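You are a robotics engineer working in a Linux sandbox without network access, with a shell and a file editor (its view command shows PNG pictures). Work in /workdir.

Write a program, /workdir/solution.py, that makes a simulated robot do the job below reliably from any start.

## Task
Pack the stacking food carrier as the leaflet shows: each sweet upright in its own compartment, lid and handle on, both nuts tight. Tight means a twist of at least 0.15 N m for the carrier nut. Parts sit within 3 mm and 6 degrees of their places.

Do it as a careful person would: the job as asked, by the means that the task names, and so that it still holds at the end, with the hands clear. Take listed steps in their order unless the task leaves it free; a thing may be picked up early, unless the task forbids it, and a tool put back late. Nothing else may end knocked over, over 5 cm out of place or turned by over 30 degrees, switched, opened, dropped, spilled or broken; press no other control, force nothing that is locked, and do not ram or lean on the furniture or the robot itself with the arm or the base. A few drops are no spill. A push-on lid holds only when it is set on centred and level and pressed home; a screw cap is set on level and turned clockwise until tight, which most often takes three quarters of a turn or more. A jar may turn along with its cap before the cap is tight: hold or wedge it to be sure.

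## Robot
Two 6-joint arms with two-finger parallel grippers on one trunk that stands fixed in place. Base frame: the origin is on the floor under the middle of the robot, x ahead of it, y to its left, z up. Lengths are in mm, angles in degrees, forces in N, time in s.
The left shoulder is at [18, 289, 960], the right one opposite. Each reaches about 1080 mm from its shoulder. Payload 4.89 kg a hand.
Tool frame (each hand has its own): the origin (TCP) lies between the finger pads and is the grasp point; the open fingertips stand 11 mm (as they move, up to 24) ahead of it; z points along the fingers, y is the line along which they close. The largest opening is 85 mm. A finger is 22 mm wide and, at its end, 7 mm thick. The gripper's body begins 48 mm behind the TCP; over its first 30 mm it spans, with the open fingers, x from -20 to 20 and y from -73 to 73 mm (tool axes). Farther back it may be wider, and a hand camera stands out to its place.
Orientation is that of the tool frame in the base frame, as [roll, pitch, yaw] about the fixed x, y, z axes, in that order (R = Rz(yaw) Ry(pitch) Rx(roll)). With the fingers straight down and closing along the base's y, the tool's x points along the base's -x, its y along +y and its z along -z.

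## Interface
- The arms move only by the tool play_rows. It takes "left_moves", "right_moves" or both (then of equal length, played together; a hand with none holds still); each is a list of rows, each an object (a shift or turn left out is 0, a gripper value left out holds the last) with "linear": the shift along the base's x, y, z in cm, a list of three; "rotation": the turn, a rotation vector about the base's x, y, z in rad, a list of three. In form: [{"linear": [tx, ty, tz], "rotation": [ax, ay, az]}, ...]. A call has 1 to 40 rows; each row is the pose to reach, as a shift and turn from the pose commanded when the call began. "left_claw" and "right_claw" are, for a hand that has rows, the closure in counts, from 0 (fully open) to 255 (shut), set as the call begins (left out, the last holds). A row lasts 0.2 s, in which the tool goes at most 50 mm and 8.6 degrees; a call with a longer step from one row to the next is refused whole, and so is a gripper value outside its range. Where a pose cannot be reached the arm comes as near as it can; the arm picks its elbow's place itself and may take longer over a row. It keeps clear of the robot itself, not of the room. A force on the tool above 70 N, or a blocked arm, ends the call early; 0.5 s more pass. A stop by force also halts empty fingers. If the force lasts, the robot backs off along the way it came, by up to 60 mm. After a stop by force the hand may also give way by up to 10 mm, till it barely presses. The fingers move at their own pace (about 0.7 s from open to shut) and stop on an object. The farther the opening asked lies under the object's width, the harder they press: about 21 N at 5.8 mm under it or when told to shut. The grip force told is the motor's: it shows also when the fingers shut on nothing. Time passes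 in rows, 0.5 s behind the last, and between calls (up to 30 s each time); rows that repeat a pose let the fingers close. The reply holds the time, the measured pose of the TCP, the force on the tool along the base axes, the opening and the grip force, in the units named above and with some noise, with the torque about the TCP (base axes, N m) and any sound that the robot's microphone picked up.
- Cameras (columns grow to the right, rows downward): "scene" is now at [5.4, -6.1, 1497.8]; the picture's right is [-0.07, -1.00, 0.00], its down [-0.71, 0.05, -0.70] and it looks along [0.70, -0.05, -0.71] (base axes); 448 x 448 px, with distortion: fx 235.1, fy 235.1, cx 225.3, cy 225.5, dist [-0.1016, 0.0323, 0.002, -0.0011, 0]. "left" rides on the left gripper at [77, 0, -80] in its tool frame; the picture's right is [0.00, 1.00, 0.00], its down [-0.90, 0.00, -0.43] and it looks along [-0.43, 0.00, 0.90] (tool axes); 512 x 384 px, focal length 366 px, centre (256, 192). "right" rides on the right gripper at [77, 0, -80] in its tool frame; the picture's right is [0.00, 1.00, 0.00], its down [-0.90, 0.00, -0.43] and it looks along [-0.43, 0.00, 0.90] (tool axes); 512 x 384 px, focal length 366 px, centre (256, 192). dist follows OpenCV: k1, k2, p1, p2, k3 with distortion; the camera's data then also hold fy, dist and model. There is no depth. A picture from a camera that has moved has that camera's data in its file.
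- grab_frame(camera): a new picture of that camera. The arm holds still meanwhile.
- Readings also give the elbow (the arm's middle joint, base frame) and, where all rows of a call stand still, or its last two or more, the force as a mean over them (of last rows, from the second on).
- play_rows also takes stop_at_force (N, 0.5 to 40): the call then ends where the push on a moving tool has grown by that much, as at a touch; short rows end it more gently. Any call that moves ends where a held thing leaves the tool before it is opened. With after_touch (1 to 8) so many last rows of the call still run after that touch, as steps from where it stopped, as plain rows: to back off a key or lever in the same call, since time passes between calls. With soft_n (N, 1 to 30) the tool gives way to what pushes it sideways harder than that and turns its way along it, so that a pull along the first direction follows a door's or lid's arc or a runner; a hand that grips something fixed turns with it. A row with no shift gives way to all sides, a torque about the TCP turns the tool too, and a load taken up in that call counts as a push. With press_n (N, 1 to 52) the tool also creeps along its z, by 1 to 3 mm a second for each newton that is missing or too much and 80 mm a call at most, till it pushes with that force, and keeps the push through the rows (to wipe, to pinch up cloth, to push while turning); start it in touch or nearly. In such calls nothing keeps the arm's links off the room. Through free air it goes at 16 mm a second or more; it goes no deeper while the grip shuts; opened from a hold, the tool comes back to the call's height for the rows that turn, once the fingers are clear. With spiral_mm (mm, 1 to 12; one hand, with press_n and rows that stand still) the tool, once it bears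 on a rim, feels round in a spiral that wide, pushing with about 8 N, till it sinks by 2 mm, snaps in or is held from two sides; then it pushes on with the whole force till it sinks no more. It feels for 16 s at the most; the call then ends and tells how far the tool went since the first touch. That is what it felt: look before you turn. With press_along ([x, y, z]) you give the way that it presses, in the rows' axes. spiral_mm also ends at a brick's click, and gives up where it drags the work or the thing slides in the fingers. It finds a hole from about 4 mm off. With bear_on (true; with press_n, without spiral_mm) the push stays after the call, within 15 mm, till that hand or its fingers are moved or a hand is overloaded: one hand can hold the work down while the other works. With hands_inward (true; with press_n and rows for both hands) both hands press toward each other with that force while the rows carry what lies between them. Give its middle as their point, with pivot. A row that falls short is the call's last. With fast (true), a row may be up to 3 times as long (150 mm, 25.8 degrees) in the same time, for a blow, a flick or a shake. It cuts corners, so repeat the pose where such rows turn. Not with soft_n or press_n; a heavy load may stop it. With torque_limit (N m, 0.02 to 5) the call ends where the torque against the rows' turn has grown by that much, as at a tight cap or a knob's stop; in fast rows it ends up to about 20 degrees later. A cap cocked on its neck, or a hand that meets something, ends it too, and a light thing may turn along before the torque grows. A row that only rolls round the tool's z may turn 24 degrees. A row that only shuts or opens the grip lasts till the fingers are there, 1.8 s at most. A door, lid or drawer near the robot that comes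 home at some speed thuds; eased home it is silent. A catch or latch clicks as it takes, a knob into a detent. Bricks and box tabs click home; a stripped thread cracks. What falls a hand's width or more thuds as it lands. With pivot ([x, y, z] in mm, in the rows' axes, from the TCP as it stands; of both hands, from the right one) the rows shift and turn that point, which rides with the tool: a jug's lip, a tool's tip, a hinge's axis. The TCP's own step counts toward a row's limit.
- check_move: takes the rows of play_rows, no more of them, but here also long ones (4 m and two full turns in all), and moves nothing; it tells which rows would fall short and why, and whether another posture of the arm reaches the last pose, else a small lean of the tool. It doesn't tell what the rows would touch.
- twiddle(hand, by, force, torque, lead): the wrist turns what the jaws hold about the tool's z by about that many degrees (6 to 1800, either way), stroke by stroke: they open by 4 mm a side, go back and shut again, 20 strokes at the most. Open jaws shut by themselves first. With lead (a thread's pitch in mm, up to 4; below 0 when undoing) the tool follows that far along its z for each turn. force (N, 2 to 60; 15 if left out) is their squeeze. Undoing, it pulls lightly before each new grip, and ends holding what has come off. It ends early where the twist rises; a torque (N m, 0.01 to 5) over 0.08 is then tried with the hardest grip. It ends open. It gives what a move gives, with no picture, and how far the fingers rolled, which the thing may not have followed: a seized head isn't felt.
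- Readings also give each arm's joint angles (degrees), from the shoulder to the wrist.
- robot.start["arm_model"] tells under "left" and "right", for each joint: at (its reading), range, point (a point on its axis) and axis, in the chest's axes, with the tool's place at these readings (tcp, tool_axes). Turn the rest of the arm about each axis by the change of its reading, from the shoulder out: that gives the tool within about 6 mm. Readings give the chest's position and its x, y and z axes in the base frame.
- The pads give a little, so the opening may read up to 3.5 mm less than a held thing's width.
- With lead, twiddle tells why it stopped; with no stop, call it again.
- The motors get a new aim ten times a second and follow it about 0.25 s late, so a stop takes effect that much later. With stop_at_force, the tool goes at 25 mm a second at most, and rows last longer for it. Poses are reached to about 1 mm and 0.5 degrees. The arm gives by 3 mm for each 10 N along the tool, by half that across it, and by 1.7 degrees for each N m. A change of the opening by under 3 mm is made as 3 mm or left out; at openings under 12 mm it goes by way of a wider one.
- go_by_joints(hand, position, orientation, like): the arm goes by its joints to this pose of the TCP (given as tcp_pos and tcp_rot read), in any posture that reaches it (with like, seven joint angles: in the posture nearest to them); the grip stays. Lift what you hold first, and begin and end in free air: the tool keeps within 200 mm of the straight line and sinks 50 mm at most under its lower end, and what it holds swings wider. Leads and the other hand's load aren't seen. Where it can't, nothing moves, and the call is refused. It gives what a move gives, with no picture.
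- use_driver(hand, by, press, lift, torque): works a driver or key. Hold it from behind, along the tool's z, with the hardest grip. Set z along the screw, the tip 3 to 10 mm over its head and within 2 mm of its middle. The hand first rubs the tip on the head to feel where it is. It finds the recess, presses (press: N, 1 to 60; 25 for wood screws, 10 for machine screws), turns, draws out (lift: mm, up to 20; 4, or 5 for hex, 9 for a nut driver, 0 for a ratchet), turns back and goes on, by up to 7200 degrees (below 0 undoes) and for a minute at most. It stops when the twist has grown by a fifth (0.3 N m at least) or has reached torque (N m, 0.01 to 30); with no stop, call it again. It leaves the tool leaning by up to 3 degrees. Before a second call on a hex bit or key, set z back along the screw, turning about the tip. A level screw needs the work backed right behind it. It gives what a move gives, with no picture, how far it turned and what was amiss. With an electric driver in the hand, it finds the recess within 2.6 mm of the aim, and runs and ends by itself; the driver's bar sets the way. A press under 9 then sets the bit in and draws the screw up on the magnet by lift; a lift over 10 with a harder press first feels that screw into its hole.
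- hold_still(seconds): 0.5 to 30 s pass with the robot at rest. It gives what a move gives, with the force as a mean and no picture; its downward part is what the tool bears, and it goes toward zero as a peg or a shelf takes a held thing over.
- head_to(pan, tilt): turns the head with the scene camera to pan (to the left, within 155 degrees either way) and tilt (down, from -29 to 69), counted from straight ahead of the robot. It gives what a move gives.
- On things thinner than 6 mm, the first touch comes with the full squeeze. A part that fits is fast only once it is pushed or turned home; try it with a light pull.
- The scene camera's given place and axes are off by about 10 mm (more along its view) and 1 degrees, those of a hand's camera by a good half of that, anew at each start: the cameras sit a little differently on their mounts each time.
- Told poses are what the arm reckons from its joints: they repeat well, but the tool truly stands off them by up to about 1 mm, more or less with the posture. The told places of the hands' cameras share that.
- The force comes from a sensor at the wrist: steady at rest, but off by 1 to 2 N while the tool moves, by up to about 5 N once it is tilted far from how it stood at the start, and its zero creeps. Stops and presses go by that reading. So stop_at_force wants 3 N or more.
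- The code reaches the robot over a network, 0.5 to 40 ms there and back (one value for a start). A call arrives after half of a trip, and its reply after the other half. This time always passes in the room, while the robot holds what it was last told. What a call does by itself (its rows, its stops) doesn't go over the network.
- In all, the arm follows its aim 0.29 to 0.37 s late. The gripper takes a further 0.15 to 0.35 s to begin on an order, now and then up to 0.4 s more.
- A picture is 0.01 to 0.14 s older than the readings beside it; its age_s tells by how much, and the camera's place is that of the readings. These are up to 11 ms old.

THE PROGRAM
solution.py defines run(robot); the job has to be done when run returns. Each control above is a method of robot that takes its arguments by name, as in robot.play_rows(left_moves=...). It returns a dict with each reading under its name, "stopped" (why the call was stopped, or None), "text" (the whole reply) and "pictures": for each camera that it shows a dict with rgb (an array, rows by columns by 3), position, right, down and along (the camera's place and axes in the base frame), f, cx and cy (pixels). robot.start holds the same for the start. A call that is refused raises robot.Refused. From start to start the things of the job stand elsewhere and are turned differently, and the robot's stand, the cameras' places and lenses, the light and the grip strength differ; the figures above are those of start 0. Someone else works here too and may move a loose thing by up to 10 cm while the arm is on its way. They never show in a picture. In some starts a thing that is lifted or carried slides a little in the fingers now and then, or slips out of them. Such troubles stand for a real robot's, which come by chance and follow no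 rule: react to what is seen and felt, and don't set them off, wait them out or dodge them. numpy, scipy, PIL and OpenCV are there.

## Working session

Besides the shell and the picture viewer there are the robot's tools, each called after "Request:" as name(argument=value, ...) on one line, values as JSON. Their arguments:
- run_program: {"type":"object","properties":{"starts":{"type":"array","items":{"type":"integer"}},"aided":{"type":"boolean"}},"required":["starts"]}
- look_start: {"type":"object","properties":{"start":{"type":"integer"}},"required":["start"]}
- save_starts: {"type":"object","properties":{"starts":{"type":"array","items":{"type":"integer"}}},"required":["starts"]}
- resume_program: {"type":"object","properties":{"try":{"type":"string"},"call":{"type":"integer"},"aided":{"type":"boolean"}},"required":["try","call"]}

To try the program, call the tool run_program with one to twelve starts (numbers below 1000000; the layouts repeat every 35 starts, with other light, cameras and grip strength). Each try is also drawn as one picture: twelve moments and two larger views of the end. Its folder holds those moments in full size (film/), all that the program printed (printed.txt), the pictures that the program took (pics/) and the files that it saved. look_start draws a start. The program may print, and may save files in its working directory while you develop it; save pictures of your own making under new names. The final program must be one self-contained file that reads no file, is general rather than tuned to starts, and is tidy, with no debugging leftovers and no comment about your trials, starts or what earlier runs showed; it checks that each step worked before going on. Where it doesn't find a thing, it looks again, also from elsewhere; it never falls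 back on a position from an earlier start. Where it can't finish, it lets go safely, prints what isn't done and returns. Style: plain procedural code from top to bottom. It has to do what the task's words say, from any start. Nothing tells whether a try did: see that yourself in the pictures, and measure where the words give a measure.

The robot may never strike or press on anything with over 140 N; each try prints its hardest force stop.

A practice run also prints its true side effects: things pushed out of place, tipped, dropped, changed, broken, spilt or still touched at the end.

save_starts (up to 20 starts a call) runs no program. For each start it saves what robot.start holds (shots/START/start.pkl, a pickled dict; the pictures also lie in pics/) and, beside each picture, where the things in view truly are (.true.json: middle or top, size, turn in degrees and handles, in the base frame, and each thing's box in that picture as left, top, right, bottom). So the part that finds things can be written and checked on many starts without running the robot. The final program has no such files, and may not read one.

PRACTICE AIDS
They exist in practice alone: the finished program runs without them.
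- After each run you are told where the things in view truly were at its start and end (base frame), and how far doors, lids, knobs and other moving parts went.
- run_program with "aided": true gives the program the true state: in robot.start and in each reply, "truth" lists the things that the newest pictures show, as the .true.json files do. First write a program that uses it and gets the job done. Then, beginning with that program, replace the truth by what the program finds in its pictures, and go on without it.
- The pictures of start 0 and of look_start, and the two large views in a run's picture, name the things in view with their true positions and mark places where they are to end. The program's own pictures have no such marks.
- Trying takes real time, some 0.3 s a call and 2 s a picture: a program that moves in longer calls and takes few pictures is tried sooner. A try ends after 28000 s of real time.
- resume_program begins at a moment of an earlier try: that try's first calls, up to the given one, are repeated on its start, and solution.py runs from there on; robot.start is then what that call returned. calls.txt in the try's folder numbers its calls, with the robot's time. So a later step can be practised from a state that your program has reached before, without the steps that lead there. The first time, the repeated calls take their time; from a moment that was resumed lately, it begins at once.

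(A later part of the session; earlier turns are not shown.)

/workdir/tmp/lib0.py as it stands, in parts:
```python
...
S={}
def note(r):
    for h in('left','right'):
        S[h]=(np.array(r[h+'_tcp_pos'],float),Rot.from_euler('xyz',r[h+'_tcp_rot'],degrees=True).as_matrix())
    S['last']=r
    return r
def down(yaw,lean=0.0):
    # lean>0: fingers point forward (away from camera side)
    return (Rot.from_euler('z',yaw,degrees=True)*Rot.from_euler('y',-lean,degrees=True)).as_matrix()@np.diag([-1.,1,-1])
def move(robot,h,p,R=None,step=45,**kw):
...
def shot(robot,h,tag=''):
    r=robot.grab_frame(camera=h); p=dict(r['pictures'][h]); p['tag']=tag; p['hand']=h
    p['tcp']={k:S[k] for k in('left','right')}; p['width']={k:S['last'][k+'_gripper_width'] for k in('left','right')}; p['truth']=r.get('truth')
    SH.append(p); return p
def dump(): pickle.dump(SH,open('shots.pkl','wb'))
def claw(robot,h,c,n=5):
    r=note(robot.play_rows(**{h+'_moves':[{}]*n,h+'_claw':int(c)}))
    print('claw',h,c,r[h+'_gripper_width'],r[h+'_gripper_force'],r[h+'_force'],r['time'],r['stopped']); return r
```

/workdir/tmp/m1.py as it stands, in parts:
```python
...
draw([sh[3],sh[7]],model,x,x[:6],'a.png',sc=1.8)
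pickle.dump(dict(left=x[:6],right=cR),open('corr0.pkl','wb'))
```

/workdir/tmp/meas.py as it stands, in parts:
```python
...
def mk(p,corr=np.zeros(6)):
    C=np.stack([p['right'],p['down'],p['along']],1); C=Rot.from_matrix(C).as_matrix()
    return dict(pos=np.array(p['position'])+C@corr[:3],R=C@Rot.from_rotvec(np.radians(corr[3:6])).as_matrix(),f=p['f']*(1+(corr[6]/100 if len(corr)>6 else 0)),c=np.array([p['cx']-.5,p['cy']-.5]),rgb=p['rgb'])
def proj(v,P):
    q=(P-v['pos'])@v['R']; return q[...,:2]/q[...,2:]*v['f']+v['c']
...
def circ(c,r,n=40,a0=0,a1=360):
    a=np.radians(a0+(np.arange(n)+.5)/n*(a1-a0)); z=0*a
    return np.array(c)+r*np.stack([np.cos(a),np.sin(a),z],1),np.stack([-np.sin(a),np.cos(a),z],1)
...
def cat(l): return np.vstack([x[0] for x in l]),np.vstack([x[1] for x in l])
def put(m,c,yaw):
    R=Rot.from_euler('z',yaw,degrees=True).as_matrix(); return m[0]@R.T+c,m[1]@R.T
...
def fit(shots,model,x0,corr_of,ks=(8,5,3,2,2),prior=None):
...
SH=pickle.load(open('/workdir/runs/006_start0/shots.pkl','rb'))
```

View /workdir/tmp/a.png

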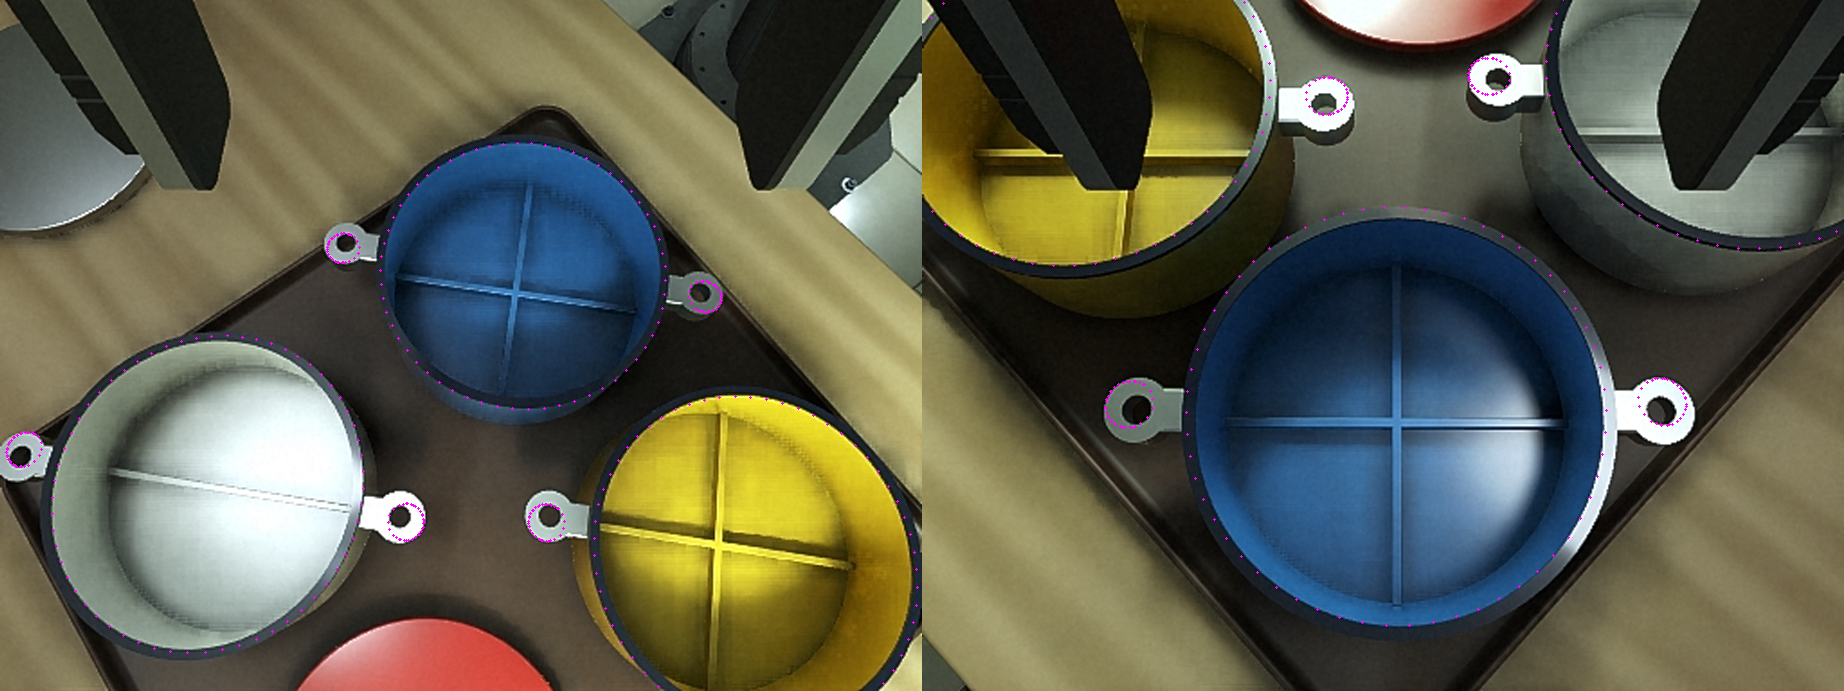

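```bash
cd /workdir/tmp; export OMP_NUM_THREADS=1; cat > m2.py <<'E'
from meas import *
C=pickle.load(open('corr0.pkl','rb'))
T=np.array([[747,167,724],[754,299,724],[890,159,724]],float)
def tin(d):
    ro,ri,L,zl,rl,rh,zi=d
    return cat([circ([0,0,44],ro,60),circ([0,0,zi],ri,60),circ([L,0,zl],rl,20,-130,130),circ([-L,0,zl],rl,20,50,310),circ([L,0,zl],rh,16),circ([-L,0,zl],rh,16)])
d0=[57,53.5,71,40,9,4,44]
def model0(x,v): return cat([put(tin(d0),T[j]+x[13+4*j:16+4*j],-48+x[16+4*j]) for j in range(3)])
def model(x,v): return cat([put(tin(x[6:13]),T[j]+x[13+4*j:16+4*j],-48+x[16+4*j]) for j in range(3)])
sh=[p for p in SH if p['hand']=='left' and p['tag'] in('calL','tin','lid')]+[SH[8]]
x=fit(sh,model0,np.r_[C['left'],d0,np.zeros(12)],lambda x:x[:6],ks=(5,4,3,3,2));print(x[:6])
x=fit(sh,model,x,lambda x:x[:6],ks=(2,2,1.5));print(x[:6],x[6:13]);print(x[13:].reshape(-1,4))
C['left']=x[:6];pickle.dump(C,open('corr0.pkl','wb'))
E
python3 m2.py
cat > m3.py <<'E'
from meas import *
C=pickle.load(open('corr0.pkl','rb'))
def plane(p,o,ax,ay,xr,yr,s,g=5,gain=1,gam=1):
    v=mk(p,C[p['hand']]);X,Y=np.meshgrid(np.arange(xr[0],xr[1],1/s),np.arange(yr[1],yr[0],-1/s))
    P=np.array(o)+X[...,None]*np.array(ax)+Y[...,None]*np.array(ay);u=proj(v,P).astype(np.float32)
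    im=cv2.remap(p['rgb'],u[...,0],u[...,1],cv2.INTER_CUBIC);im=(255*(im/255.)**gam*gain).clip(0,255).astype(np.uint8);ov=im.copy()
    for x in range(int(np.ceil(xr[0]/g))*g,xr[1],g):
        cv2.line(ov,(int((x-xr[0])*s),0),(int((x-xr[0])*s),9999),(0,255,255),1)
    for y in range(int(np.ceil(yr[0]/g))*g,yr[1],g):
        cv2.line(ov,(0,int((yr[1]-y)*s)),(9999,int((yr[1]-y)*s)),(0,255,255),1)
    im=cv2.addWeighted(im,.7,ov,.3,0)
    for x in range(int(np.ceil(xr[0]/g/2))*2*g,xr[1],2*g): cv2.putText(im,str(x),(int((x-xr[0])*s)-6,12),0,.4,(255,255,0),1)
    for y in range(int(np.ceil(yr[0]/g/2))*2*g,yr[1],2*g): cv2.putText(im,str(y),(0,int((yr[1]-y)*s)+4),0,.4,(255,255,0),1)
    return im[...,::-1]
def hs(l):
    h=max(i.shape[0] for i in l);return np.hstack([np.pad(i,((0,h-i.shape[0]),(0,4),(0,0))) for i in l])
def vs(l):
    w=max(i.shape[1] for i in l);return np.vstack([np.pad(i,((0,4),(0,w-i.shape[1]),(0,0))) for i in l])
if __name__=='__main__':
    g=[p for p in SH if p['tag']=='grip'];o=[]
    for i in (1,2,3,4,5):
        t,R=g[i]['tcp']['left'];o.append(plane(g[i],t,R[:,1],-R[:,2],(-10,80),(-30,100),4,gam=.6))
    o2=[]
    for i in (0,6):
        t,R=g[i]['tcp']['left'];o2.append(plane(g[i],t,R[:,0],-R[:,2],(-65,105),(-35,130),4,gam=.6))
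    t,R=g[3]['tcp']['left'];o2.append(plane(g[3],t+R[:,0]*80,R[:,1],-R[:,2],(-50,50),(40,130),4,gam=.45,gain=1.6))
    cv2.imwrite('a.png',vs([hs(o),hs(o2)]))
    X,Y,Z=np.eye(3)
    a=[plane(SH[20],[692.4,-313,724.3],-Y,Z,(-25,25),(-10,35),8),plane(SH[22],[915.4,-311,724.3],-Y,Z,(-90,90),(-10,62),5),plane(SH[11],[898,291,724],X,Z,(-65,40),(-20,45),5)]
    b=[plane(SH[21],[915.4,-311,728.3],-Y,X,(-90,90),(-20,20),5),plane(SH[7],[747,167,730],[.669,-.743,0],[.743,.669,0],(-85,85),(-20,20),5)]
    c=[plane(SH[29],[864.4,-50,720.3],X,Z,(-90,90),(-10,175),4),plane(SH[30],[864.4,-51,720.3],X,Z,(-85,-55),(125,175),12),plane(SH[27],[864.4,-50,725.3],X,Y,(-90,90),(-70,70),4)]
    cv2.imwrite('b.png',vs([hs(a),hs(b),hs(c)]))
E
python3 m3.py
```

```text
med res [(571, 0.41), (561, 0.24), (461, 0.24), (483, 0.29), (395, 0.3), (559, 0.36), (555, 0.29), (322, 0.41), (287, 0.46), (419, 0.53)]
[ 3.09 -2.26  7.63 -0.07  0.28 -0.2 ]
med res [(569, 0.4), (561, 0.18), (464, 0.15), (483, 0.16), (401, 0.2), (560, 0.23), (554, 0.26), (321, 0.36), (288, 0.18), (419, 0.23)]
[ 3.14 -2.37  7.11 -0.1   0.28 -0.17] [57.25 53.64 71.01 39.05  8.93  3.84 43.83]
[[-0.35 -0.08 -0.61 -0.18]
 [-0.04 -0.29 -0.73 -0.16]
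 [ 0.43  0.   -0.65 -0.17]]
```

View /workdir/tmp/a.png

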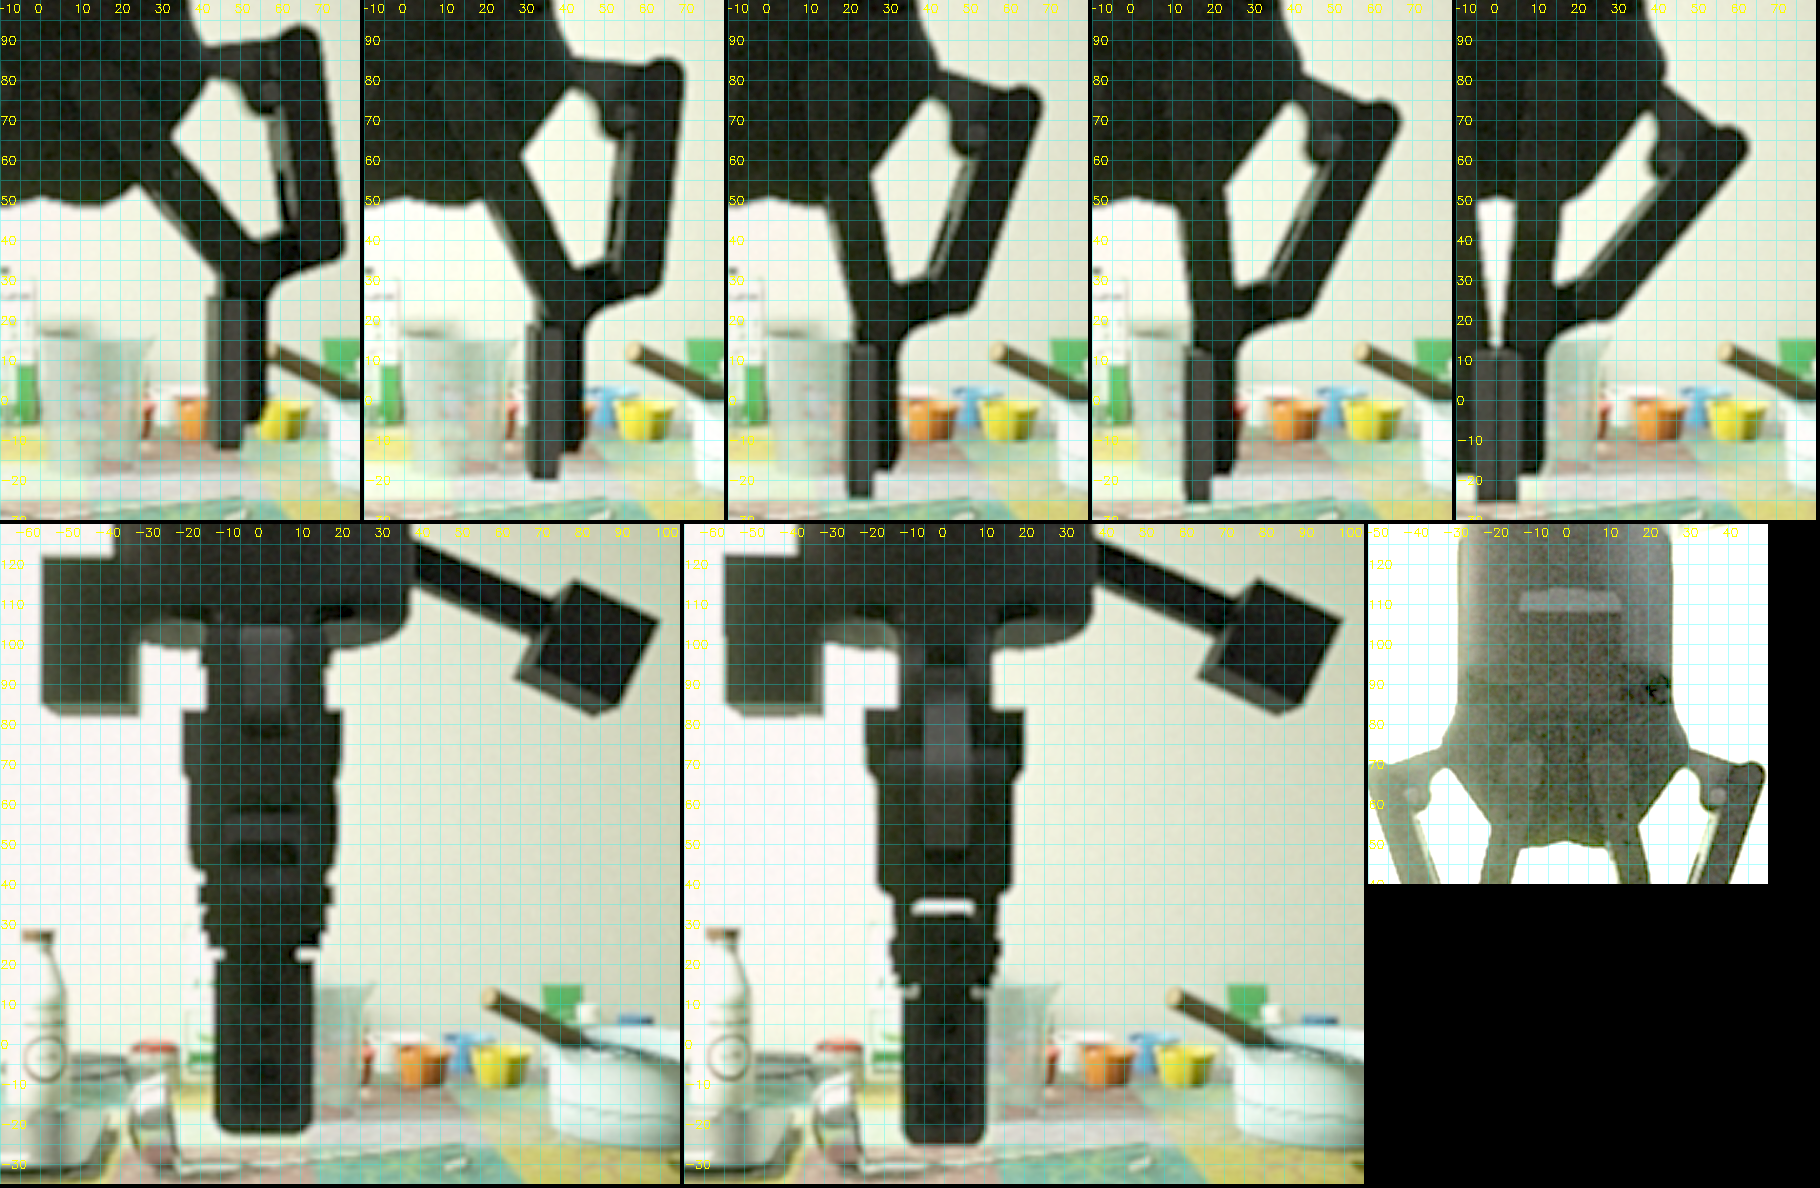

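View /workdir/tmp/b.png

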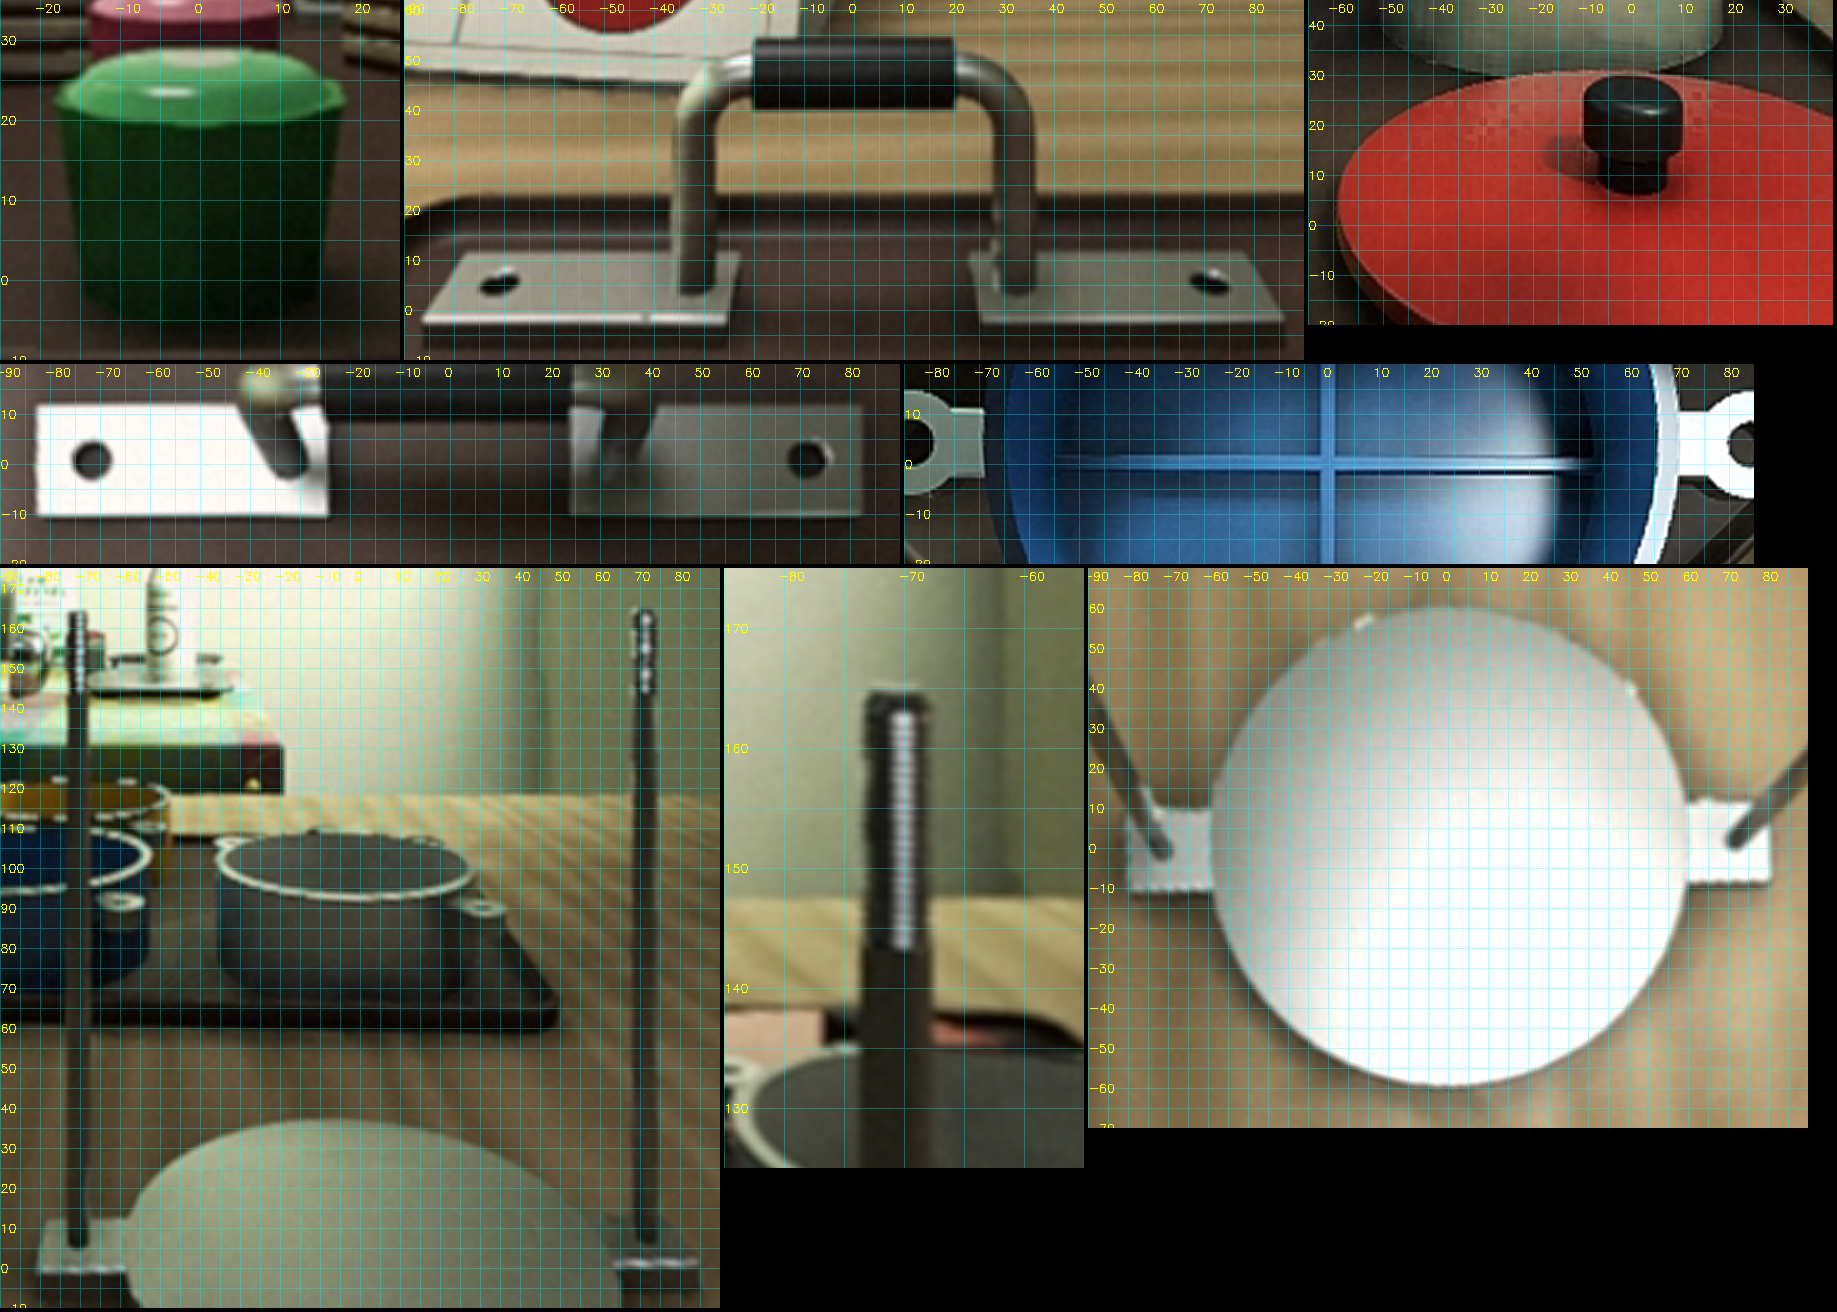

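```bash
cd /workdir; cat tmp/lib0.py > solution.py; cat >> solution.py <<'E'
def rel(robot,h,d,rv=(0,0,0),n=1,hold=0,**kw):
    rows=[{'linear':list(np.array(d)*i/n/10),'rotation':list(np.radians(rv)*i/n)} for i in range(1,n+1)]
    rows+=rows[-1:]*hold
    r=note(robot.play_rows(**{h+'_moves':rows},**kw))
    print('rel',d,rv,hold,r[h+'_tcp_pos'],r[h+'_tcp_rot'],r[h+'_force'],r[h+'_wrist_torque'],r[h+'_gripper_width'],r[h+'_gripper_force'],r['stopped'],r['time']);return r
def run(robot):
    note(robot.start);h='right'
    move(robot,h,[838,-261,850],down(90),right_claw=110)
    for i in range(4): rel(robot,h,(0,0,0))
    for d in [(.3,0,0),(.3,0,0),(.3,0,0),(-.3,0,0),(-.3,0,0),(-.3,0,0),(1,0,0),(-1,0,0),(0,0,3),(0,0,-3),(0,0,10),(0,0,-10),(0,0,10),(0,0,-10),(0,0,40),(0,0,-40),(0,0,40),(0,0,-40)]: rel(robot,h,d)
    for d in [(0,0,40),(0,0,-40),(0,0,40),(0,0,-40)]: r=rel(robot,h,d,n=10,hold=3)
    print(r['text'])
    for d in [(0,0,40),(0,0,-40)]: r=rel(robot,h,d,n=10,stop_at_force=4)
    move(robot,h,[837.5,-261,752],down(90));move(robot,h,[837.5,-261,752],down(90))
    for c in (158,140,160,140,162,140,163): claw(robot,h,c,2)
    rel(robot,h,(0,0,30),n=3,hold=4);r=rel(robot,h,(0,0,-35),n=10,stop_at_force=3);print(r['text'])
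    claw(robot,h,110,2)
    move(robot,h,[837.5,-261,800]);move(robot,h,[692.5,-247,800]);move(robot,h,[692.5,-247,760],down(90));move(robot,h,[692.5,-247,760],down(90))
    for c in (146,128,148,128,150,128,152): claw(robot,h,c,2)
    rel(robot,h,(0,0,30),n=3,hold=4);shot(robot,h);r=rel(robot,h,(0,0,-35),n=10,stop_at_force=3)
    claw(robot,h,110,2)
    move(robot,h,[692.5,-247,950]);move(robot,h,[793.5,-51.2,950],down(90));move(robot,h,[793.5,-51.2,870],down(90));move(robot,h,[793.5,-51.2,870],down(90))
    claw(robot,h,255,2)
    rel(robot,h,(0,0,15),n=5,hold=4,stop_at_force=15);shot(robot,h)
    rel(robot,h,(0,0,0),hold=4)
    rel(robot,h,(-100,0,0),(0,0,-10),n=10,hold=4);shot(robot,h)
    r=rel(robot,h,(0,0,-25),n=15,stop_at_force=6)
    claw(robot,h,110,2);rel(robot,h,(0,0,80),n=3);shot(robot,h)
    dump()
E
```

```text
(no output)
```

Request:
run_program(starts=[0], aided=true)

```text
start 0: the program ran to its end; ended at 99 s after 70 calls; force stops 0; side effects: none; picture: runs/007_start0/film.png
truly, at the start (base frame, mm): carrier frame middle [865.0, -50.0, 803.0], turned -179.0 degrees; blue carrier tin middle [747.0, 167.0, 746.0], turned -48.0 degrees; yellow carrier tin middle [754.0, 299.0, 746.0], turned -48.0 degrees; white carrier tin middle [890.0, 159.0, 746.0], turned -48.0 degrees; carrier lid middle [898.0, 291.0, 738.0], turned -93.0 degrees; carrier handle middle [916.0, -311.0, 751.0], turned -90.0 degrees; green jelly mould middle [693.0, -247.0, 738.0], turned -90.0 degrees; green jelly mould middle [693.0, -313.0, 738.0], turned -90.0 degrees; green jelly mould middle [693.0, -379.0, 738.0], turned -90.0 degrees; green jelly mould middle [693.0, -445.0, 738.0], turned -90.0 degrees; pink jelly mould middle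 [761.0, -247.0, 738.0], turned -90.0 degrees; pink jelly mould middle [774.0, -309.0, 738.0], turned 83.0 degrees; pink jelly mould middle [761.0, -379.0, 738.0], turned -90.0 degrees; pink jelly mould middle [861.0, -507.0, 734.0], turned 95.0 degrees; layer cake middle [838.0, -261.0, 737.0], turned -90.0 degrees; layer cake middle [833.0, -374.0, 737.0], turned 37.0 degrees
truly, at the end (base frame, mm): carrier frame middle [764.0, -61.0, 803.0], turned 172.0 degrees; blue carrier tin middle [747.0, 167.0, 746.0], turned -48.0 degrees; yellow carrier tin middle [754.0, 299.0, 746.0], turned -48.0 degrees; white carrier tin middle [890.0, 159.0, 746.0], turned -48.0 degrees; carrier lid middle [898.0, 291.0, 738.0], turned -93.0 degrees; carrier handle middle [916.0, -311.0, 751.0], turned -90.0 degrees; green jelly mould middle [693.0, -247.0, 738.0], turned -90.0 degrees; green jelly mould middle [693.0, -313.0, 738.0], turned -90.0 degrees; green jelly mould middle [693.0, -379.0, 738.0], turned -90.0 degrees; pink jelly mould middle [761.0, -247.0, 738.0], turned -90.0 degrees; pink jelly mould middle [774.0, -309.0, 738.0], turned 83.0 degrees; pink jelly mould middle [761.0, -379.0, 738.0], turned -90.0 degrees; layer cake middle [837.0, -261.0, 737.0], turned -90.0 degrees; layer cake middle [833.0, -374.0, 737.0], turned 37.0 degrees; brown tin tray middle [822.0, 229.0, 726.0], turned -93.0 degrees; brown sweets tray middle [798.0, -346.0, 726.0], turned -90.0 degrees
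lies on the row's line, as far along as the tool got
claw right 110 48.7 0.0 [-0.7, 0.1, 0.6] 58.1 None
right [ 838. -261.  800.] -> [837.1, -261.3, 800.5] [179.8, 0.3, -90.0] None [] 59.1
right [ 692. -247.  800.] -> [692.9, -247.1, 799.9] [-180.0, 0.3, -90.0] None [] 60.6
right [ 692. -247.  760.] -> [692.1, -246.7, 760.0] [179.7, -0.2, -90.0] None [] 61.4
right [ 692. -247.  760.] -> [693.2, -246.9, 759.7] [179.8, -0.2, -90.0] None [] 62.3
claw right 146 36.7 0.0 [-0.4, 0.1, 0.7] 63.7 None
claw right 128 42.8 0.0 [-0.2, 0.1, 0.9] 65.0 None
claw right 148 35.6 0.0 [-0.6, -0.1, 0.7] 66.4 None
claw right 128 42.8 0.1 [-0.5, -0.2, 0.8] 67.7 None
claw right 150 35.3 0.6 [-0.2, 0.1, 0.8] 69.1 None
claw right 128 42.0 0.0 [-0.6, 0.2, 0.9] 70.4 None
claw right 152 35.3 1.7 [-0.5, 0.2, 0.8] 71.8 None
rel (0, 0, 30) (0, 0, 0) 4 [692.7, -246.8, 789.6] [-179.9, 0.2, -90.0] [-0.4, 0.0, -0.2] [0.0, -0.05, 0.0] 35.3 1.3 None 73.9
rel (0, 0, -35) (0, 0, 0) 0 [692.6, -246.9, 758.6] [-179.9, 0.2, -90.0] [-0.3, 0.3, 0.4] [-0.04, -0.04, 0.0] 35.3 1.5 stopped in row 10 (right hand): the force on the tool changed by as much as was asked; the commanded pose now lies on the row's line, as far along as the tool got 76.7
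claw right 110 48.7 0.0 [-0.5, 0.4, 0.7] 78.3 None
right [ 692. -247.  950.] -> [692.4, -246.9, 950.7] [-179.8, 0.2, -90.0] None [] 80.0
right [794. -51. 950.] -> [793.6, -50.8, 950.0] [179.8, -0.4, -90.1] None [] 81.6
right [794. -51. 870.] -> [793.6, -51.7, 869.6] [179.9, 0.3, -90.1] None [] 82.7
right [794. -51. 870.] -> [793.7, -51.8, 869.6] [-179.6, -0.3, -90.1] None [] 83.5
claw right 255 5.9 20.6 [-0.5, 0.2, 0.6] 85.4 None
rel (0, 0, 15) (0, 0, 0) 4 [793.6, -51.4, 884.5] [179.9, -0.3, -90.0] [-0.9, 0.0, -2.9] [0.02, 0.13, 0.0] 5.9 20.5 None 87.8
rel (0, 0, 0) (0, 0, 0) 4 [793.6, -51.4, 884.4] [179.9, -0.3, -90.0] [-0.4, 0.1, -3.1] [-0.01, 0.21, 0.0] 5.9 20.6 None 89.5
rel (-100, 0, 0) (0, 0, -10) 4 [693.6, -51.4, 884.3] [-179.8, 0.2, -99.7] [-0.7, -0.2, -3.0] [0.07, 0.16, -0.01] 5.9 20.2 None 93.0
rel (0, 0, -25) (0, 0, 0) 0 [693.5, -51.3, 869.6] [-179.5, 0.2, -99.7] [-0.9, -0.3, -0.9] [0.08, -0.02, 0.02] 5.9 20.3 stopped in row 13 (right hand): the force on the tool changed by as much as was asked; the commanded pose now lies on the row's line, as far along as the tool got 96.1
claw right 110 47.9 0.0 [-0.4, 0.3, 0.5] 98.0 None
rel (0, 0, 80) (0, 0, 0) 0 [693.8, -51.4, 949.4] [-179.7, 0.2, -99.7] [-0.2, -0.1, 0.5] [0.04, -0.02, -0.02] 47.9 0.0 None 99.2
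```

```bash
cd /workdir; grep -v "^left_\|^chest\|^head\|elbow" $(ls -d runs/*/ | tail -1)/printed.txt | head -72
```

```text
right [ 838 -261  850] -> [837.6, -260.7, 850.2] [-180.0, -0.2, -89.8] None [] 3.1
rel (0, 0, 0) (0, 0, 0) 0 [837.4, -261.2, 850.1] [-179.9, -0.1, -90.0] [0.1, -0.4, 0.5] [0.06, 0.03, 0.02] 48.4 0.0 None 3.9
rel (0, 0, 0) (0, 0, 0) 0 [837.4, -261.1, 850.2] [-179.9, -0.1, -90.0] [-0.4, -0.5, 0.3] [0.08, -0.02, 0.01] 48.4 0.0 None 4.8
rel (0, 0, 0) (0, 0, 0) 0 [837.3, -261.1, 850.1] [-179.9, -0.1, -90.0] [-0.1, -0.1, 0.4] [0.02, 0.01, 0.02] 48.4 0.0 None 5.6
rel (0, 0, 0) (0, 0, 0) 0 [837.3, -261.1, 850.1] [-179.9, -0.1, -90.0] [0.0, -0.5, 0.3] [0.07, 0.03, 0.02] 48.4 0.0 None 6.5
rel (0.3, 0, 0) (0, 0, 0) 0 [838.4, -261.2, 850.2] [-179.9, -0.1, -90.0] [0.1, -0.3, 0.1] [0.04, 0.02, 0.01] 48.4 0.0 None 7.3
rel (0.3, 0, 0) (0, 0, 0) 0 [838.3, -261.2, 850.1] [-179.9, -0.1, -90.0] [-0.3, -0.1, 0.3] [0.01, -0.03, 0.01] 48.4 0.2 None 8.2
rel (0.3, 0, 0) (0, 0, 0) 0 [838.3, -261.2, 850.1] [-179.9, -0.1, -90.0] [-0.2, -0.5, 0.2] [0.05, 0.0, 0.01] 48.4 0.1 None 9.0
rel (-0.3, 0, 0) (0, 0, 0) 0 [838.4, -261.2, 850.1] [-179.9, -0.1, -90.0] [-0.4, -0.2, -0.1] [0.02, -0.04, 0.01] 48.4 0.1 None 9.9
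rel (-0.3, 0, 0) (0, 0, 0) 0 [838.3, -261.2, 850.1] [-179.9, -0.1, -90.0] [-0.1, -0.3, 0.1] [0.03, 0.0, 0.01] 48.4 0.0 None 10.7
rel (-0.3, 0, 0) (0, 0, 0) 0 [838.4, -261.2, 850.1] [-179.9, -0.1, -90.0] [0.1, -0.4, 0.3] [0.04, 0.03, 0.0] 48.4 0.0 None 11.6
rel (1, 0, 0) (0, 0, 0) 0 [838.4, -261.2, 850.1] [-179.9, -0.1, -90.0] [-0.3, -0.3, 0.1] [0.03, -0.02, 0.02] 48.4 0.1 None 12.4
rel (-1, 0, 0) (0, 0, 0) 0 [838.3, -261.2, 850.1] [-179.9, -0.1, -90.0] [-0.5, 0.0, 0.3] [-0.01, -0.05, 0.01] 48.4 0.1 None 13.3
rel (0, 0, 3) (0, 0, 0) 0 [838.2, -261.3, 853.1] [-179.9, -0.1, -90.0] [-0.7, -0.2, 0.2] [0.04, -0.08, 0.01] 48.4 0.1 None 14.1
rel (0, 0, -3) (0, 0, 0) 0 [838.4, -261.2, 850.3] [-179.9, -0.1, -90.0] [0.2, -0.1, 0.4] [0.01, 0.02, 0.0] 48.4 0.0 None 15.0
rel (0, 0, 10) (0, 0, 0) 0 [838.1, -261.2, 859.9] [-179.9, -0.1, -90.0] [-0.2, 0.1, -0.2] [0.02, 0.0, -0.01] 48.4 0.0 None 15.8
rel (0, 0, -10) (0, 0, 0) 0 [838.0, -261.0, 850.0] [-179.9, -0.1, -90.0] [-0.1, 0.1, 0.4] [0.0, -0.02, 0.01] 48.4 0.0 None 16.7
rel (0, 0, 10) (0, 0, 0) 0 [838.0, -261.1, 859.9] [-179.9, -0.1, -90.0] [-0.5, 0.0, 0.1] [0.02, -0.06, -0.01] 48.4 0.0 None 17.6
rel (0, 0, -10) (0, 0, 0) 0 [838.1, -261.1, 849.9] [-179.9, -0.1, -90.0] [-0.3, 0.0, 0.5] [0.02, -0.03, 0.0] 48.4 0.0 None 18.4
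rel (0, 0, 40) (0, 0, 0) 0 [837.8, -261.0, 889.5] [-179.9, -0.1, -90.0] [0.4, -0.6, 0.4] [0.09, 0.07, -0.02] 48.4 0.1 None 19.2
rel (0, 0, -40) (0, 0, 0) 0 [838.0, -260.9, 849.9] [-179.9, -0.1, -90.0] [-0.8, 0.0, 0.5] [0.01, -0.07, 0.02] 48.4 0.1 None 20.1
rel (0, 0, 40) (0, 0, 0) 0 [837.5, -261.1, 889.6] [-179.9, -0.1, -90.0] [-0.5, -0.3, -0.1] [0.06, -0.06, 0.0] 48.4 0.0 None 21.1
rel (0, 0, -40) (0, 0, 0) 0 [837.9, -260.9, 850.5] [-179.9, -0.1, -90.0] [-0.1, -0.4, 1.1] [0.05, -0.02, 0.01] 48.4 0.1 None 21.9
rel (0, 0, 40) (0, 0, 0) 3 [837.7, -261.1, 890.0] [-179.9, -0.1, -90.0] [-0.1, -0.3, -0.1] [0.04, -0.03, -0.03] 48.4 0.1 None 25.2
rel (0, 0, -40) (0, 0, 0) 3 [837.8, -261.0, 849.9] [-179.9, -0.1, -90.0] [-0.4, -0.1, 1.0] [0.03, -0.04, 0.01] 48.4 0.0 None 28.4
rel (0, 0, 40) (0, 0, 0) 3 [837.5, -260.9, 889.9] [-179.9, -0.1, -90.0] [-0.1, 0.0, 0.3] [0.02, 0.0, 0.0] 48.4 0.1 None 31.7
rel (0, 0, -40) (0, 0, 0) 3 [837.7, -260.9, 850.2] [-179.9, -0.1, -90.0] [-0.3, -0.1, 0.7] [0.02, -0.02, 0.0] 48.4 0.1 None 35.0
time: 35.0
right_tcp_pos: [837.7, -260.9, 850.2]
right_tcp_rot: [-179.9, -0.1, -90.0]
right_force: [-0.3, -0.1, 0.7]
right_mean force: [-0.29, -0.23, 0.64]
right_wrist_torque: [0.02, -0.02, 0.0]
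right_gripper_width: 48.4
right_gripper_force: 0.1
right_joint angles: [1.9, 48.7, 0.0, 63.6, 112.4, 90.1, -88.1]
right joints allow a turn about the tool's z of: [260.0, -80.0]
rel (0, 0, 40) (0, 0, 0) 0 [837.4, -260.8, 890.4] [-179.9, -0.1, -90.0] [-0.5, 0.2, 0.6] [-0.03, -0.06, -0.03] 48.4 0.0 None 37.6
rel (0, 0, -40) (0, 0, 0) 0 [837.7, -260.7, 850.0] [-179.9, -0.1, -90.0] [-0.1, 0.1, 0.8] [-0.01, -0.01, 0.02] 48.4 0.2 None 40.3
right [ 838. -261.  752.] -> [837.8, -261.8, 752.0] [-179.9, -0.1, -90.0] None [] 41.5
right [ 838. -261.  752.] -> [838.0, -260.6, 752.2] [-179.9, -0.1, -90.0] None [] 42.4
claw right 158 32.5 0.0 [-0.1, -0.1, 0.4] 43.8 None
claw right 140 38.4 0.1 [-0.3, 0.0, 0.4] 45.1 None
claw right 160 31.9 1.1 [0.0, -0.1, 0.9] 46.3 None
claw right 140 38.9 0.1 [-0.2, 0.0, 0.8] 47.8 None
claw right 162 31.1 1.1 [-0.6, 0.2, 0.7] 49.0 None
claw right 140 38.4 0.0 [-0.4, -0.1, 0.6] 50.5 None
claw right 163 30.8 0.9 [-0.4, -0.4, 1.1] 51.7 None
rel (0, 0, 30) (0, 0, 0) 4 [836.9, -260.4, 781.7] [179.8, 0.3, -90.0] [0.0, -0.4, 0.0] [0.06, 0.02, 0.0] 30.8 0.8 None 53.8
rel (0, 0, -35) (0, 0, 0) 0 [837.3, -260.6, 749.3] [179.8, 0.3, -90.0] [-0.5, 0.3, 0.4] [-0.03, -0.07, -0.01] 30.8 0.2 stopped in row 10 (right hand): the force on the tool changed by as much as was asked; the commanded pose now lies on the row's line, as far along as the tool got 56.6
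time: 56.6
right_tcp_pos: [837.3, -260.6, 749.3]
right_tcp_rot: [179.8, 0.3, -90.0]
right_force: [-0.5, 0.3, 0.4]
right_wrist_torque: [-0.03, -0.07, -0.01]
right_gripper_width: 30.8
right_gripper_force: 0.2
right_joint angles: [1.8, 55.6, 0.0, 66.5, 121.9, 89.7, -88.2]
right joints allow a turn about the tool's z of: [260.0, -80.0]
stopped in row 10 (right hand): the force on the tool changed by as much as was asked; the commanded pose now lies on the row's line, as far along as the tool got
claw right 110 48.7 0.0 [-0.7, 0.1, 0.6] 58.1 None
right [ 838. -261.  800.] -> [837.1, -261.3, 800.5] [179.8, 0.3, -90.0] None [] 59.1
right [ 692. -247.  800.] -> [692.9, -247.1, 799.9] [-180.0, 0.3, -90.0] None [] 60.6
right [ 692. -247.  760.] -> [692.1, -246.7, 760.0] [179.7, -0.2, -90.0] None [] 61.4
right [ 692. -247.  760.] -> [693.2, -246.9, 759.7] [179.8, -0.2, -90.0] None [] 62.3
claw right 146 36.7 0.0 [-0.4, 0.1, 0.7] 63.7 None
claw right 128 42.8 0.0 [-0.2, 0.1, 0.9] 65.0 None
claw right 148 35.6 0.0 [-0.6, -0.1, 0.7] 66.4 None
claw right 128 42.8 0.1 [-0.5, -0.2, 0.8] 67.7 None
claw right 150 35.3 0.6 [-0.2, 0.1, 0.8] 69.1 None
claw right 128 42.0 0.0 [-0.6, 0.2, 0.9] 70.4 None
claw right 152 35.3 1.7 [-0.5, 0.2, 0.8] 71.8 None
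```

```bash
cd /workdir; cat tmp/lib0.py > solution.py; cat >> solution.py <<'E'
CMD={}
def go(robot,h,p,R,tail=0,step=45,**kw):
    p0,R0=CMD[h];p=np.array(p,float)
    d=p+[0,0,tail]-p0; rv=Rot.from_matrix(R@R0.T).as_rotvec()
    n=int(max(1,np.ceil(np.linalg.norm(d)/step),np.ceil(np.degrees(np.linalg.norm(rv))/8)))
    rows=[{'linear':list(d*i/n/10),'rotation':list(rv*i/n)} for i in range(1,n+1)]
    if tail: rows+=[{'linear':list((p-p0)/10),'rotation':list(rv)}]*2
    r=note(robot.play_rows(**{h+'_moves':rows},**kw));CMD[h]=(p,R)
    print('go %.1f mm %.1f deg tail'%(np.linalg.norm(p-p0),np.degrees(np.linalg.norm(rv))),tail,step,'err',np.round(S[h][0]-p,1),np.round(np.degrees(Rot.from_matrix(S[h][1]@R.T).as_rotvec()),2),r[h+'_gripper_width'],r[h+'_gripper_force'])
def run(robot):
    note(robot.start);h='right';claw(robot,h,110,2);CMD[h]=S[h];rg=np.random.default_rng(0)
    p=np.array([700,-200,900.]);y=60
    for tail in (0,2.5):
        for a,b in [(100,30),(100,30),(100,30),(20,5),(20,5),(20,.3),(20,.3),(20,.3),(3,1),(3,1),(3,1),(.5,.3),(.5,.3),(.5,.3),(.5,2),(.5,2)]:
            d=rg.normal(size=3)*[1,1,.3];q=(p if a<50 else np.array([700,-200,900.]))+a*d/np.linalg.norm(d);p=q;y+=b*rg.choice([-1,1]);go(robot,h,p,down(y),tail)
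    for i in range(4):
        p=p-[0,0,5.5];go(robot,h,p,down(y),step=.6+.4*i)
    go(robot,h,[837.5,-261,850],down(90));go(robot,h,[837.5,-261,752],down(90),2.5)
    for c in (164,166,168,170): claw(robot,h,140,1);claw(robot,h,c,2)
    claw(robot,h,110,1)
    go(robot,h,[837.5,-261,800],down(90));go(robot,h,[832.5,-374,800],down(37));go(robot,h,[832.5,-374,752],down(37),2.5)
    for c in (166,170,173,176,180,184): claw(robot,h,140,1);claw(robot,h,c,2)
    claw(robot,h,110,1);go(robot,h,[832.5,-374,800],down(37));shot(robot,h)
    go(robot,h,[692.5,-247,800],down(90));go(robot,h,[692.5,-247,760],down(90),2.5)
    for c in (153,155,157,159,162,166,255): claw(robot,h,128,1);claw(robot,h,c,2)
    claw(robot,h,110,1);go(robot,h,[692.5,-247,800],down(90));shot(robot,h)
    dump()
E
```

```text
(no output)
```

Request:
run_program(starts=[0], aided=true)

```text
start 0: the program ran to its end; ended at 115 s after 85 calls; force stops 0; side effects: rt lapis1 broken; picture: runs/008_start0/film.png
truly, at the start (base frame, mm): carrier frame middle [865.0, -50.0, 803.0], turned -179.0 degrees; blue carrier tin middle [747.0, 167.0, 746.0], turned -48.0 degrees; yellow carrier tin middle [754.0, 299.0, 746.0], turned -48.0 degrees; white carrier tin middle [890.0, 159.0, 746.0], turned -48.0 degrees; carrier lid middle [898.0, 291.0, 738.0], turned -93.0 degrees; carrier handle middle [916.0, -311.0, 751.0], turned -90.0 degrees; green jelly mould middle [693.0, -247.0, 738.0], turned -90.0 degrees; green jelly mould middle [693.0, -313.0, 738.0], turned -90.0 degrees; green jelly mould middle [693.0, -379.0, 738.0], turned -90.0 degrees; green jelly mould middle [693.0, -445.0, 738.0], turned -90.0 degrees; pink jelly mould middle [761.0, -247.0, 738.0],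 turned -90.0 degrees; pink jelly mould middle [774.0, -309.0, 738.0], turned 83.0 degrees; pink jelly mould middle [761.0, -379.0, 738.0], turned -90.0 degrees; pink jelly mould middle [861.0, -507.0, 734.0], turned 95.0 degrees; layer cake middle [838.0, -261.0, 737.0], turned -90.0 degrees; layer cake middle [833.0, -374.0, 737.0], turned 37.0 degrees
truly, at the end (base frame, mm): carrier frame middle [865.0, -50.0, 803.0], turned -179.0 degrees; blue carrier tin middle [747.0, 167.0, 746.0], turned -48.0 degrees; yellow carrier tin middle [754.0, 299.0, 746.0], turned -48.0 degrees; white carrier tin middle [890.0, 159.0, 746.0], turned -48.0 degrees; carrier lid middle [898.0, 291.0, 738.0], turned -93.0 degrees; green jelly mould middle [693.0, -247.0, 738.0], turned -90.0 degrees; green jelly mould middle [693.0, -313.0, 738.0], turned -90.0 degrees; green jelly mould middle [693.0, -379.0, 738.0], turned -90.0 degrees; green jelly mould middle [693.0, -445.0, 738.0], turned -90.0 degrees; pink jelly mould middle [761.0, -247.0, 738.0], turned -90.0 degrees; pink jelly mould middle [774.0, -309.0, 738.0], turned 83.0 degrees; pink jelly mould middle [761.0, -379.0, 738.0], turned -90.0 degrees; pink jelly mould middle [861.0, -507.0, 734.0], turned 95.0 degrees; layer cake middle [838.0, -261.0, 737.0], turned -90.0 degrees; layer cake middle [833.0, -374.0, 737.0], turned 37.0 degrees; carrier nut middle [792.0, -510.0, 727.0], turned -176.0 degrees
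claw right 170 28.8 0.6 [-0.6, -0.4, 1.0] 63.3 stopped in row 2 (right hand): the held thing left the tool; the commanded pose is now the measured one
claw right 110 48.7 0.0 [-0.2, -0.2, 1.0] 64.5 None
go 48.0 mm 0.0 deg tail 0 45 err [0.1 0.2 0.2] [ 0.2 -0.  -0.1] 48.7 0.1
go 113.1 mm 53.0 deg tail 0 45 err [-0.2  0.2 -0.1] [ 0.38 -0.34 -0.1 ] 48.7 0.1
go 48.0 mm 0.0 deg tail 2.5 45 err [0.1 0.4 0.1] [ 0.24 -0.32 -0.  ] 48.7 0.0
claw right 140 38.9 0.1 [-0.2, 0.0, 0.8] 70.3 None
claw right 166 29.7 1.0 [-0.2, -0.3, 1.7] 71.8 None
claw right 140 38.4 0.1 [-0.5, 0.2, 1.1] 72.8 None
claw right 170 28.8 1.9 [-0.5, -0.2, 2.5] 74.5 None
claw right 140 38.9 0.0 [-0.3, 0.0, 0.8] 75.7 None
claw right 173 31.1 0.1 [-0.4, -0.2, 0.8] 77.7 stopped in row 2 (right hand): the held thing left the tool; the commanded pose is now the measured one
claw right 140 38.1 0.1 [-0.6, 0.0, 1.0] 78.9 None
claw right 176 26.9 1.2 [-0.8, -0.1, 1.4] 80.4 None
claw right 140 38.9 0.0 [-0.1, 0.1, 1.1] 81.6 None
claw right 180 26.0 2.1 [-0.5, 0.0, 0.9] 83.1 None
claw right 140 38.1 0.0 [-0.7, 0.2, 1.0] 84.3 None
claw right 184 24.9 2.3 [-0.7, -0.1, 0.2] 86.7 stopped in row 2 (right hand): the held thing left the tool; the commanded pose is now the measured one
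claw right 110 48.7 0.1 [-0.4, 0.2, 0.8] 87.9 None
go 48.0 mm 0.0 deg tail 0 45 err [-0.1  0.7 -0.6] [ 0.24 -0.32 -0.  ] 48.7 0.1
go 189.0 mm 53.0 deg tail 0 45 err [ 0.3  0.7 -0.7] [ 0.3 -0.3  0.1] 48.4 0.1
go 40.0 mm 0.0 deg tail 2.5 45 err [-0.2  0.7 -0.7] [ 0.4 -0.1 -0. ] 48.4 0.1
claw right 128 42.3 0.1 [-0.9, -0.3, 1.1] 93.6 None
claw right 153 43.7 0.1 [-0.6, -0.3, 1.2] 95.6 stopped in row 2 (right hand): the held thing left the tool; the commanded pose is now the measured one
claw right 128 42.0 0.0 [-0.5, -0.3, 1.2] 97.0 None
claw right 155 35.3 2.8 [-0.7, 0.0, 1.1] 98.5 None
claw right 128 42.8 0.0 [-1.0, -0.5, 0.9] 99.8 None
claw right 157 35.3 5.5 [-0.8, -0.2, 0.9] 101.2 None
claw right 128 42.3 0.1 [-0.6, -0.2, 0.9] 102.5 None
claw right 159 35.3 7.1 [-0.7, -0.3, 1.0] 103.7 None
claw right 128 42.3 0.0 [-0.5, -0.2, 0.9] 105.4 None
claw right 162 35.3 9.4 [-1.0, -0.1, 1.0] 107.0 None
claw right 128 42.0 0.0 [-0.7, 0.1, 1.0] 108.3 None
claw right 166 35.3 12.6 [-0.4, -0.3, 0.8] 110.3 None
claw right 128 42.8 0.1 [-0.5, -0.3, 0.5] 111.6 None
claw right 255 35.3 20.9 [-0.5, -0.2, 1.5] 113.2 None
claw right 110 48.7 0.1 [-0.8, 0.1, 0.9] 114.5 None
go 40.0 mm 0.0 deg tail 0 45 err [-0.4  0.6 -0.4] [ 0.4 -0.2 -0. ] 48.7 0.1
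```

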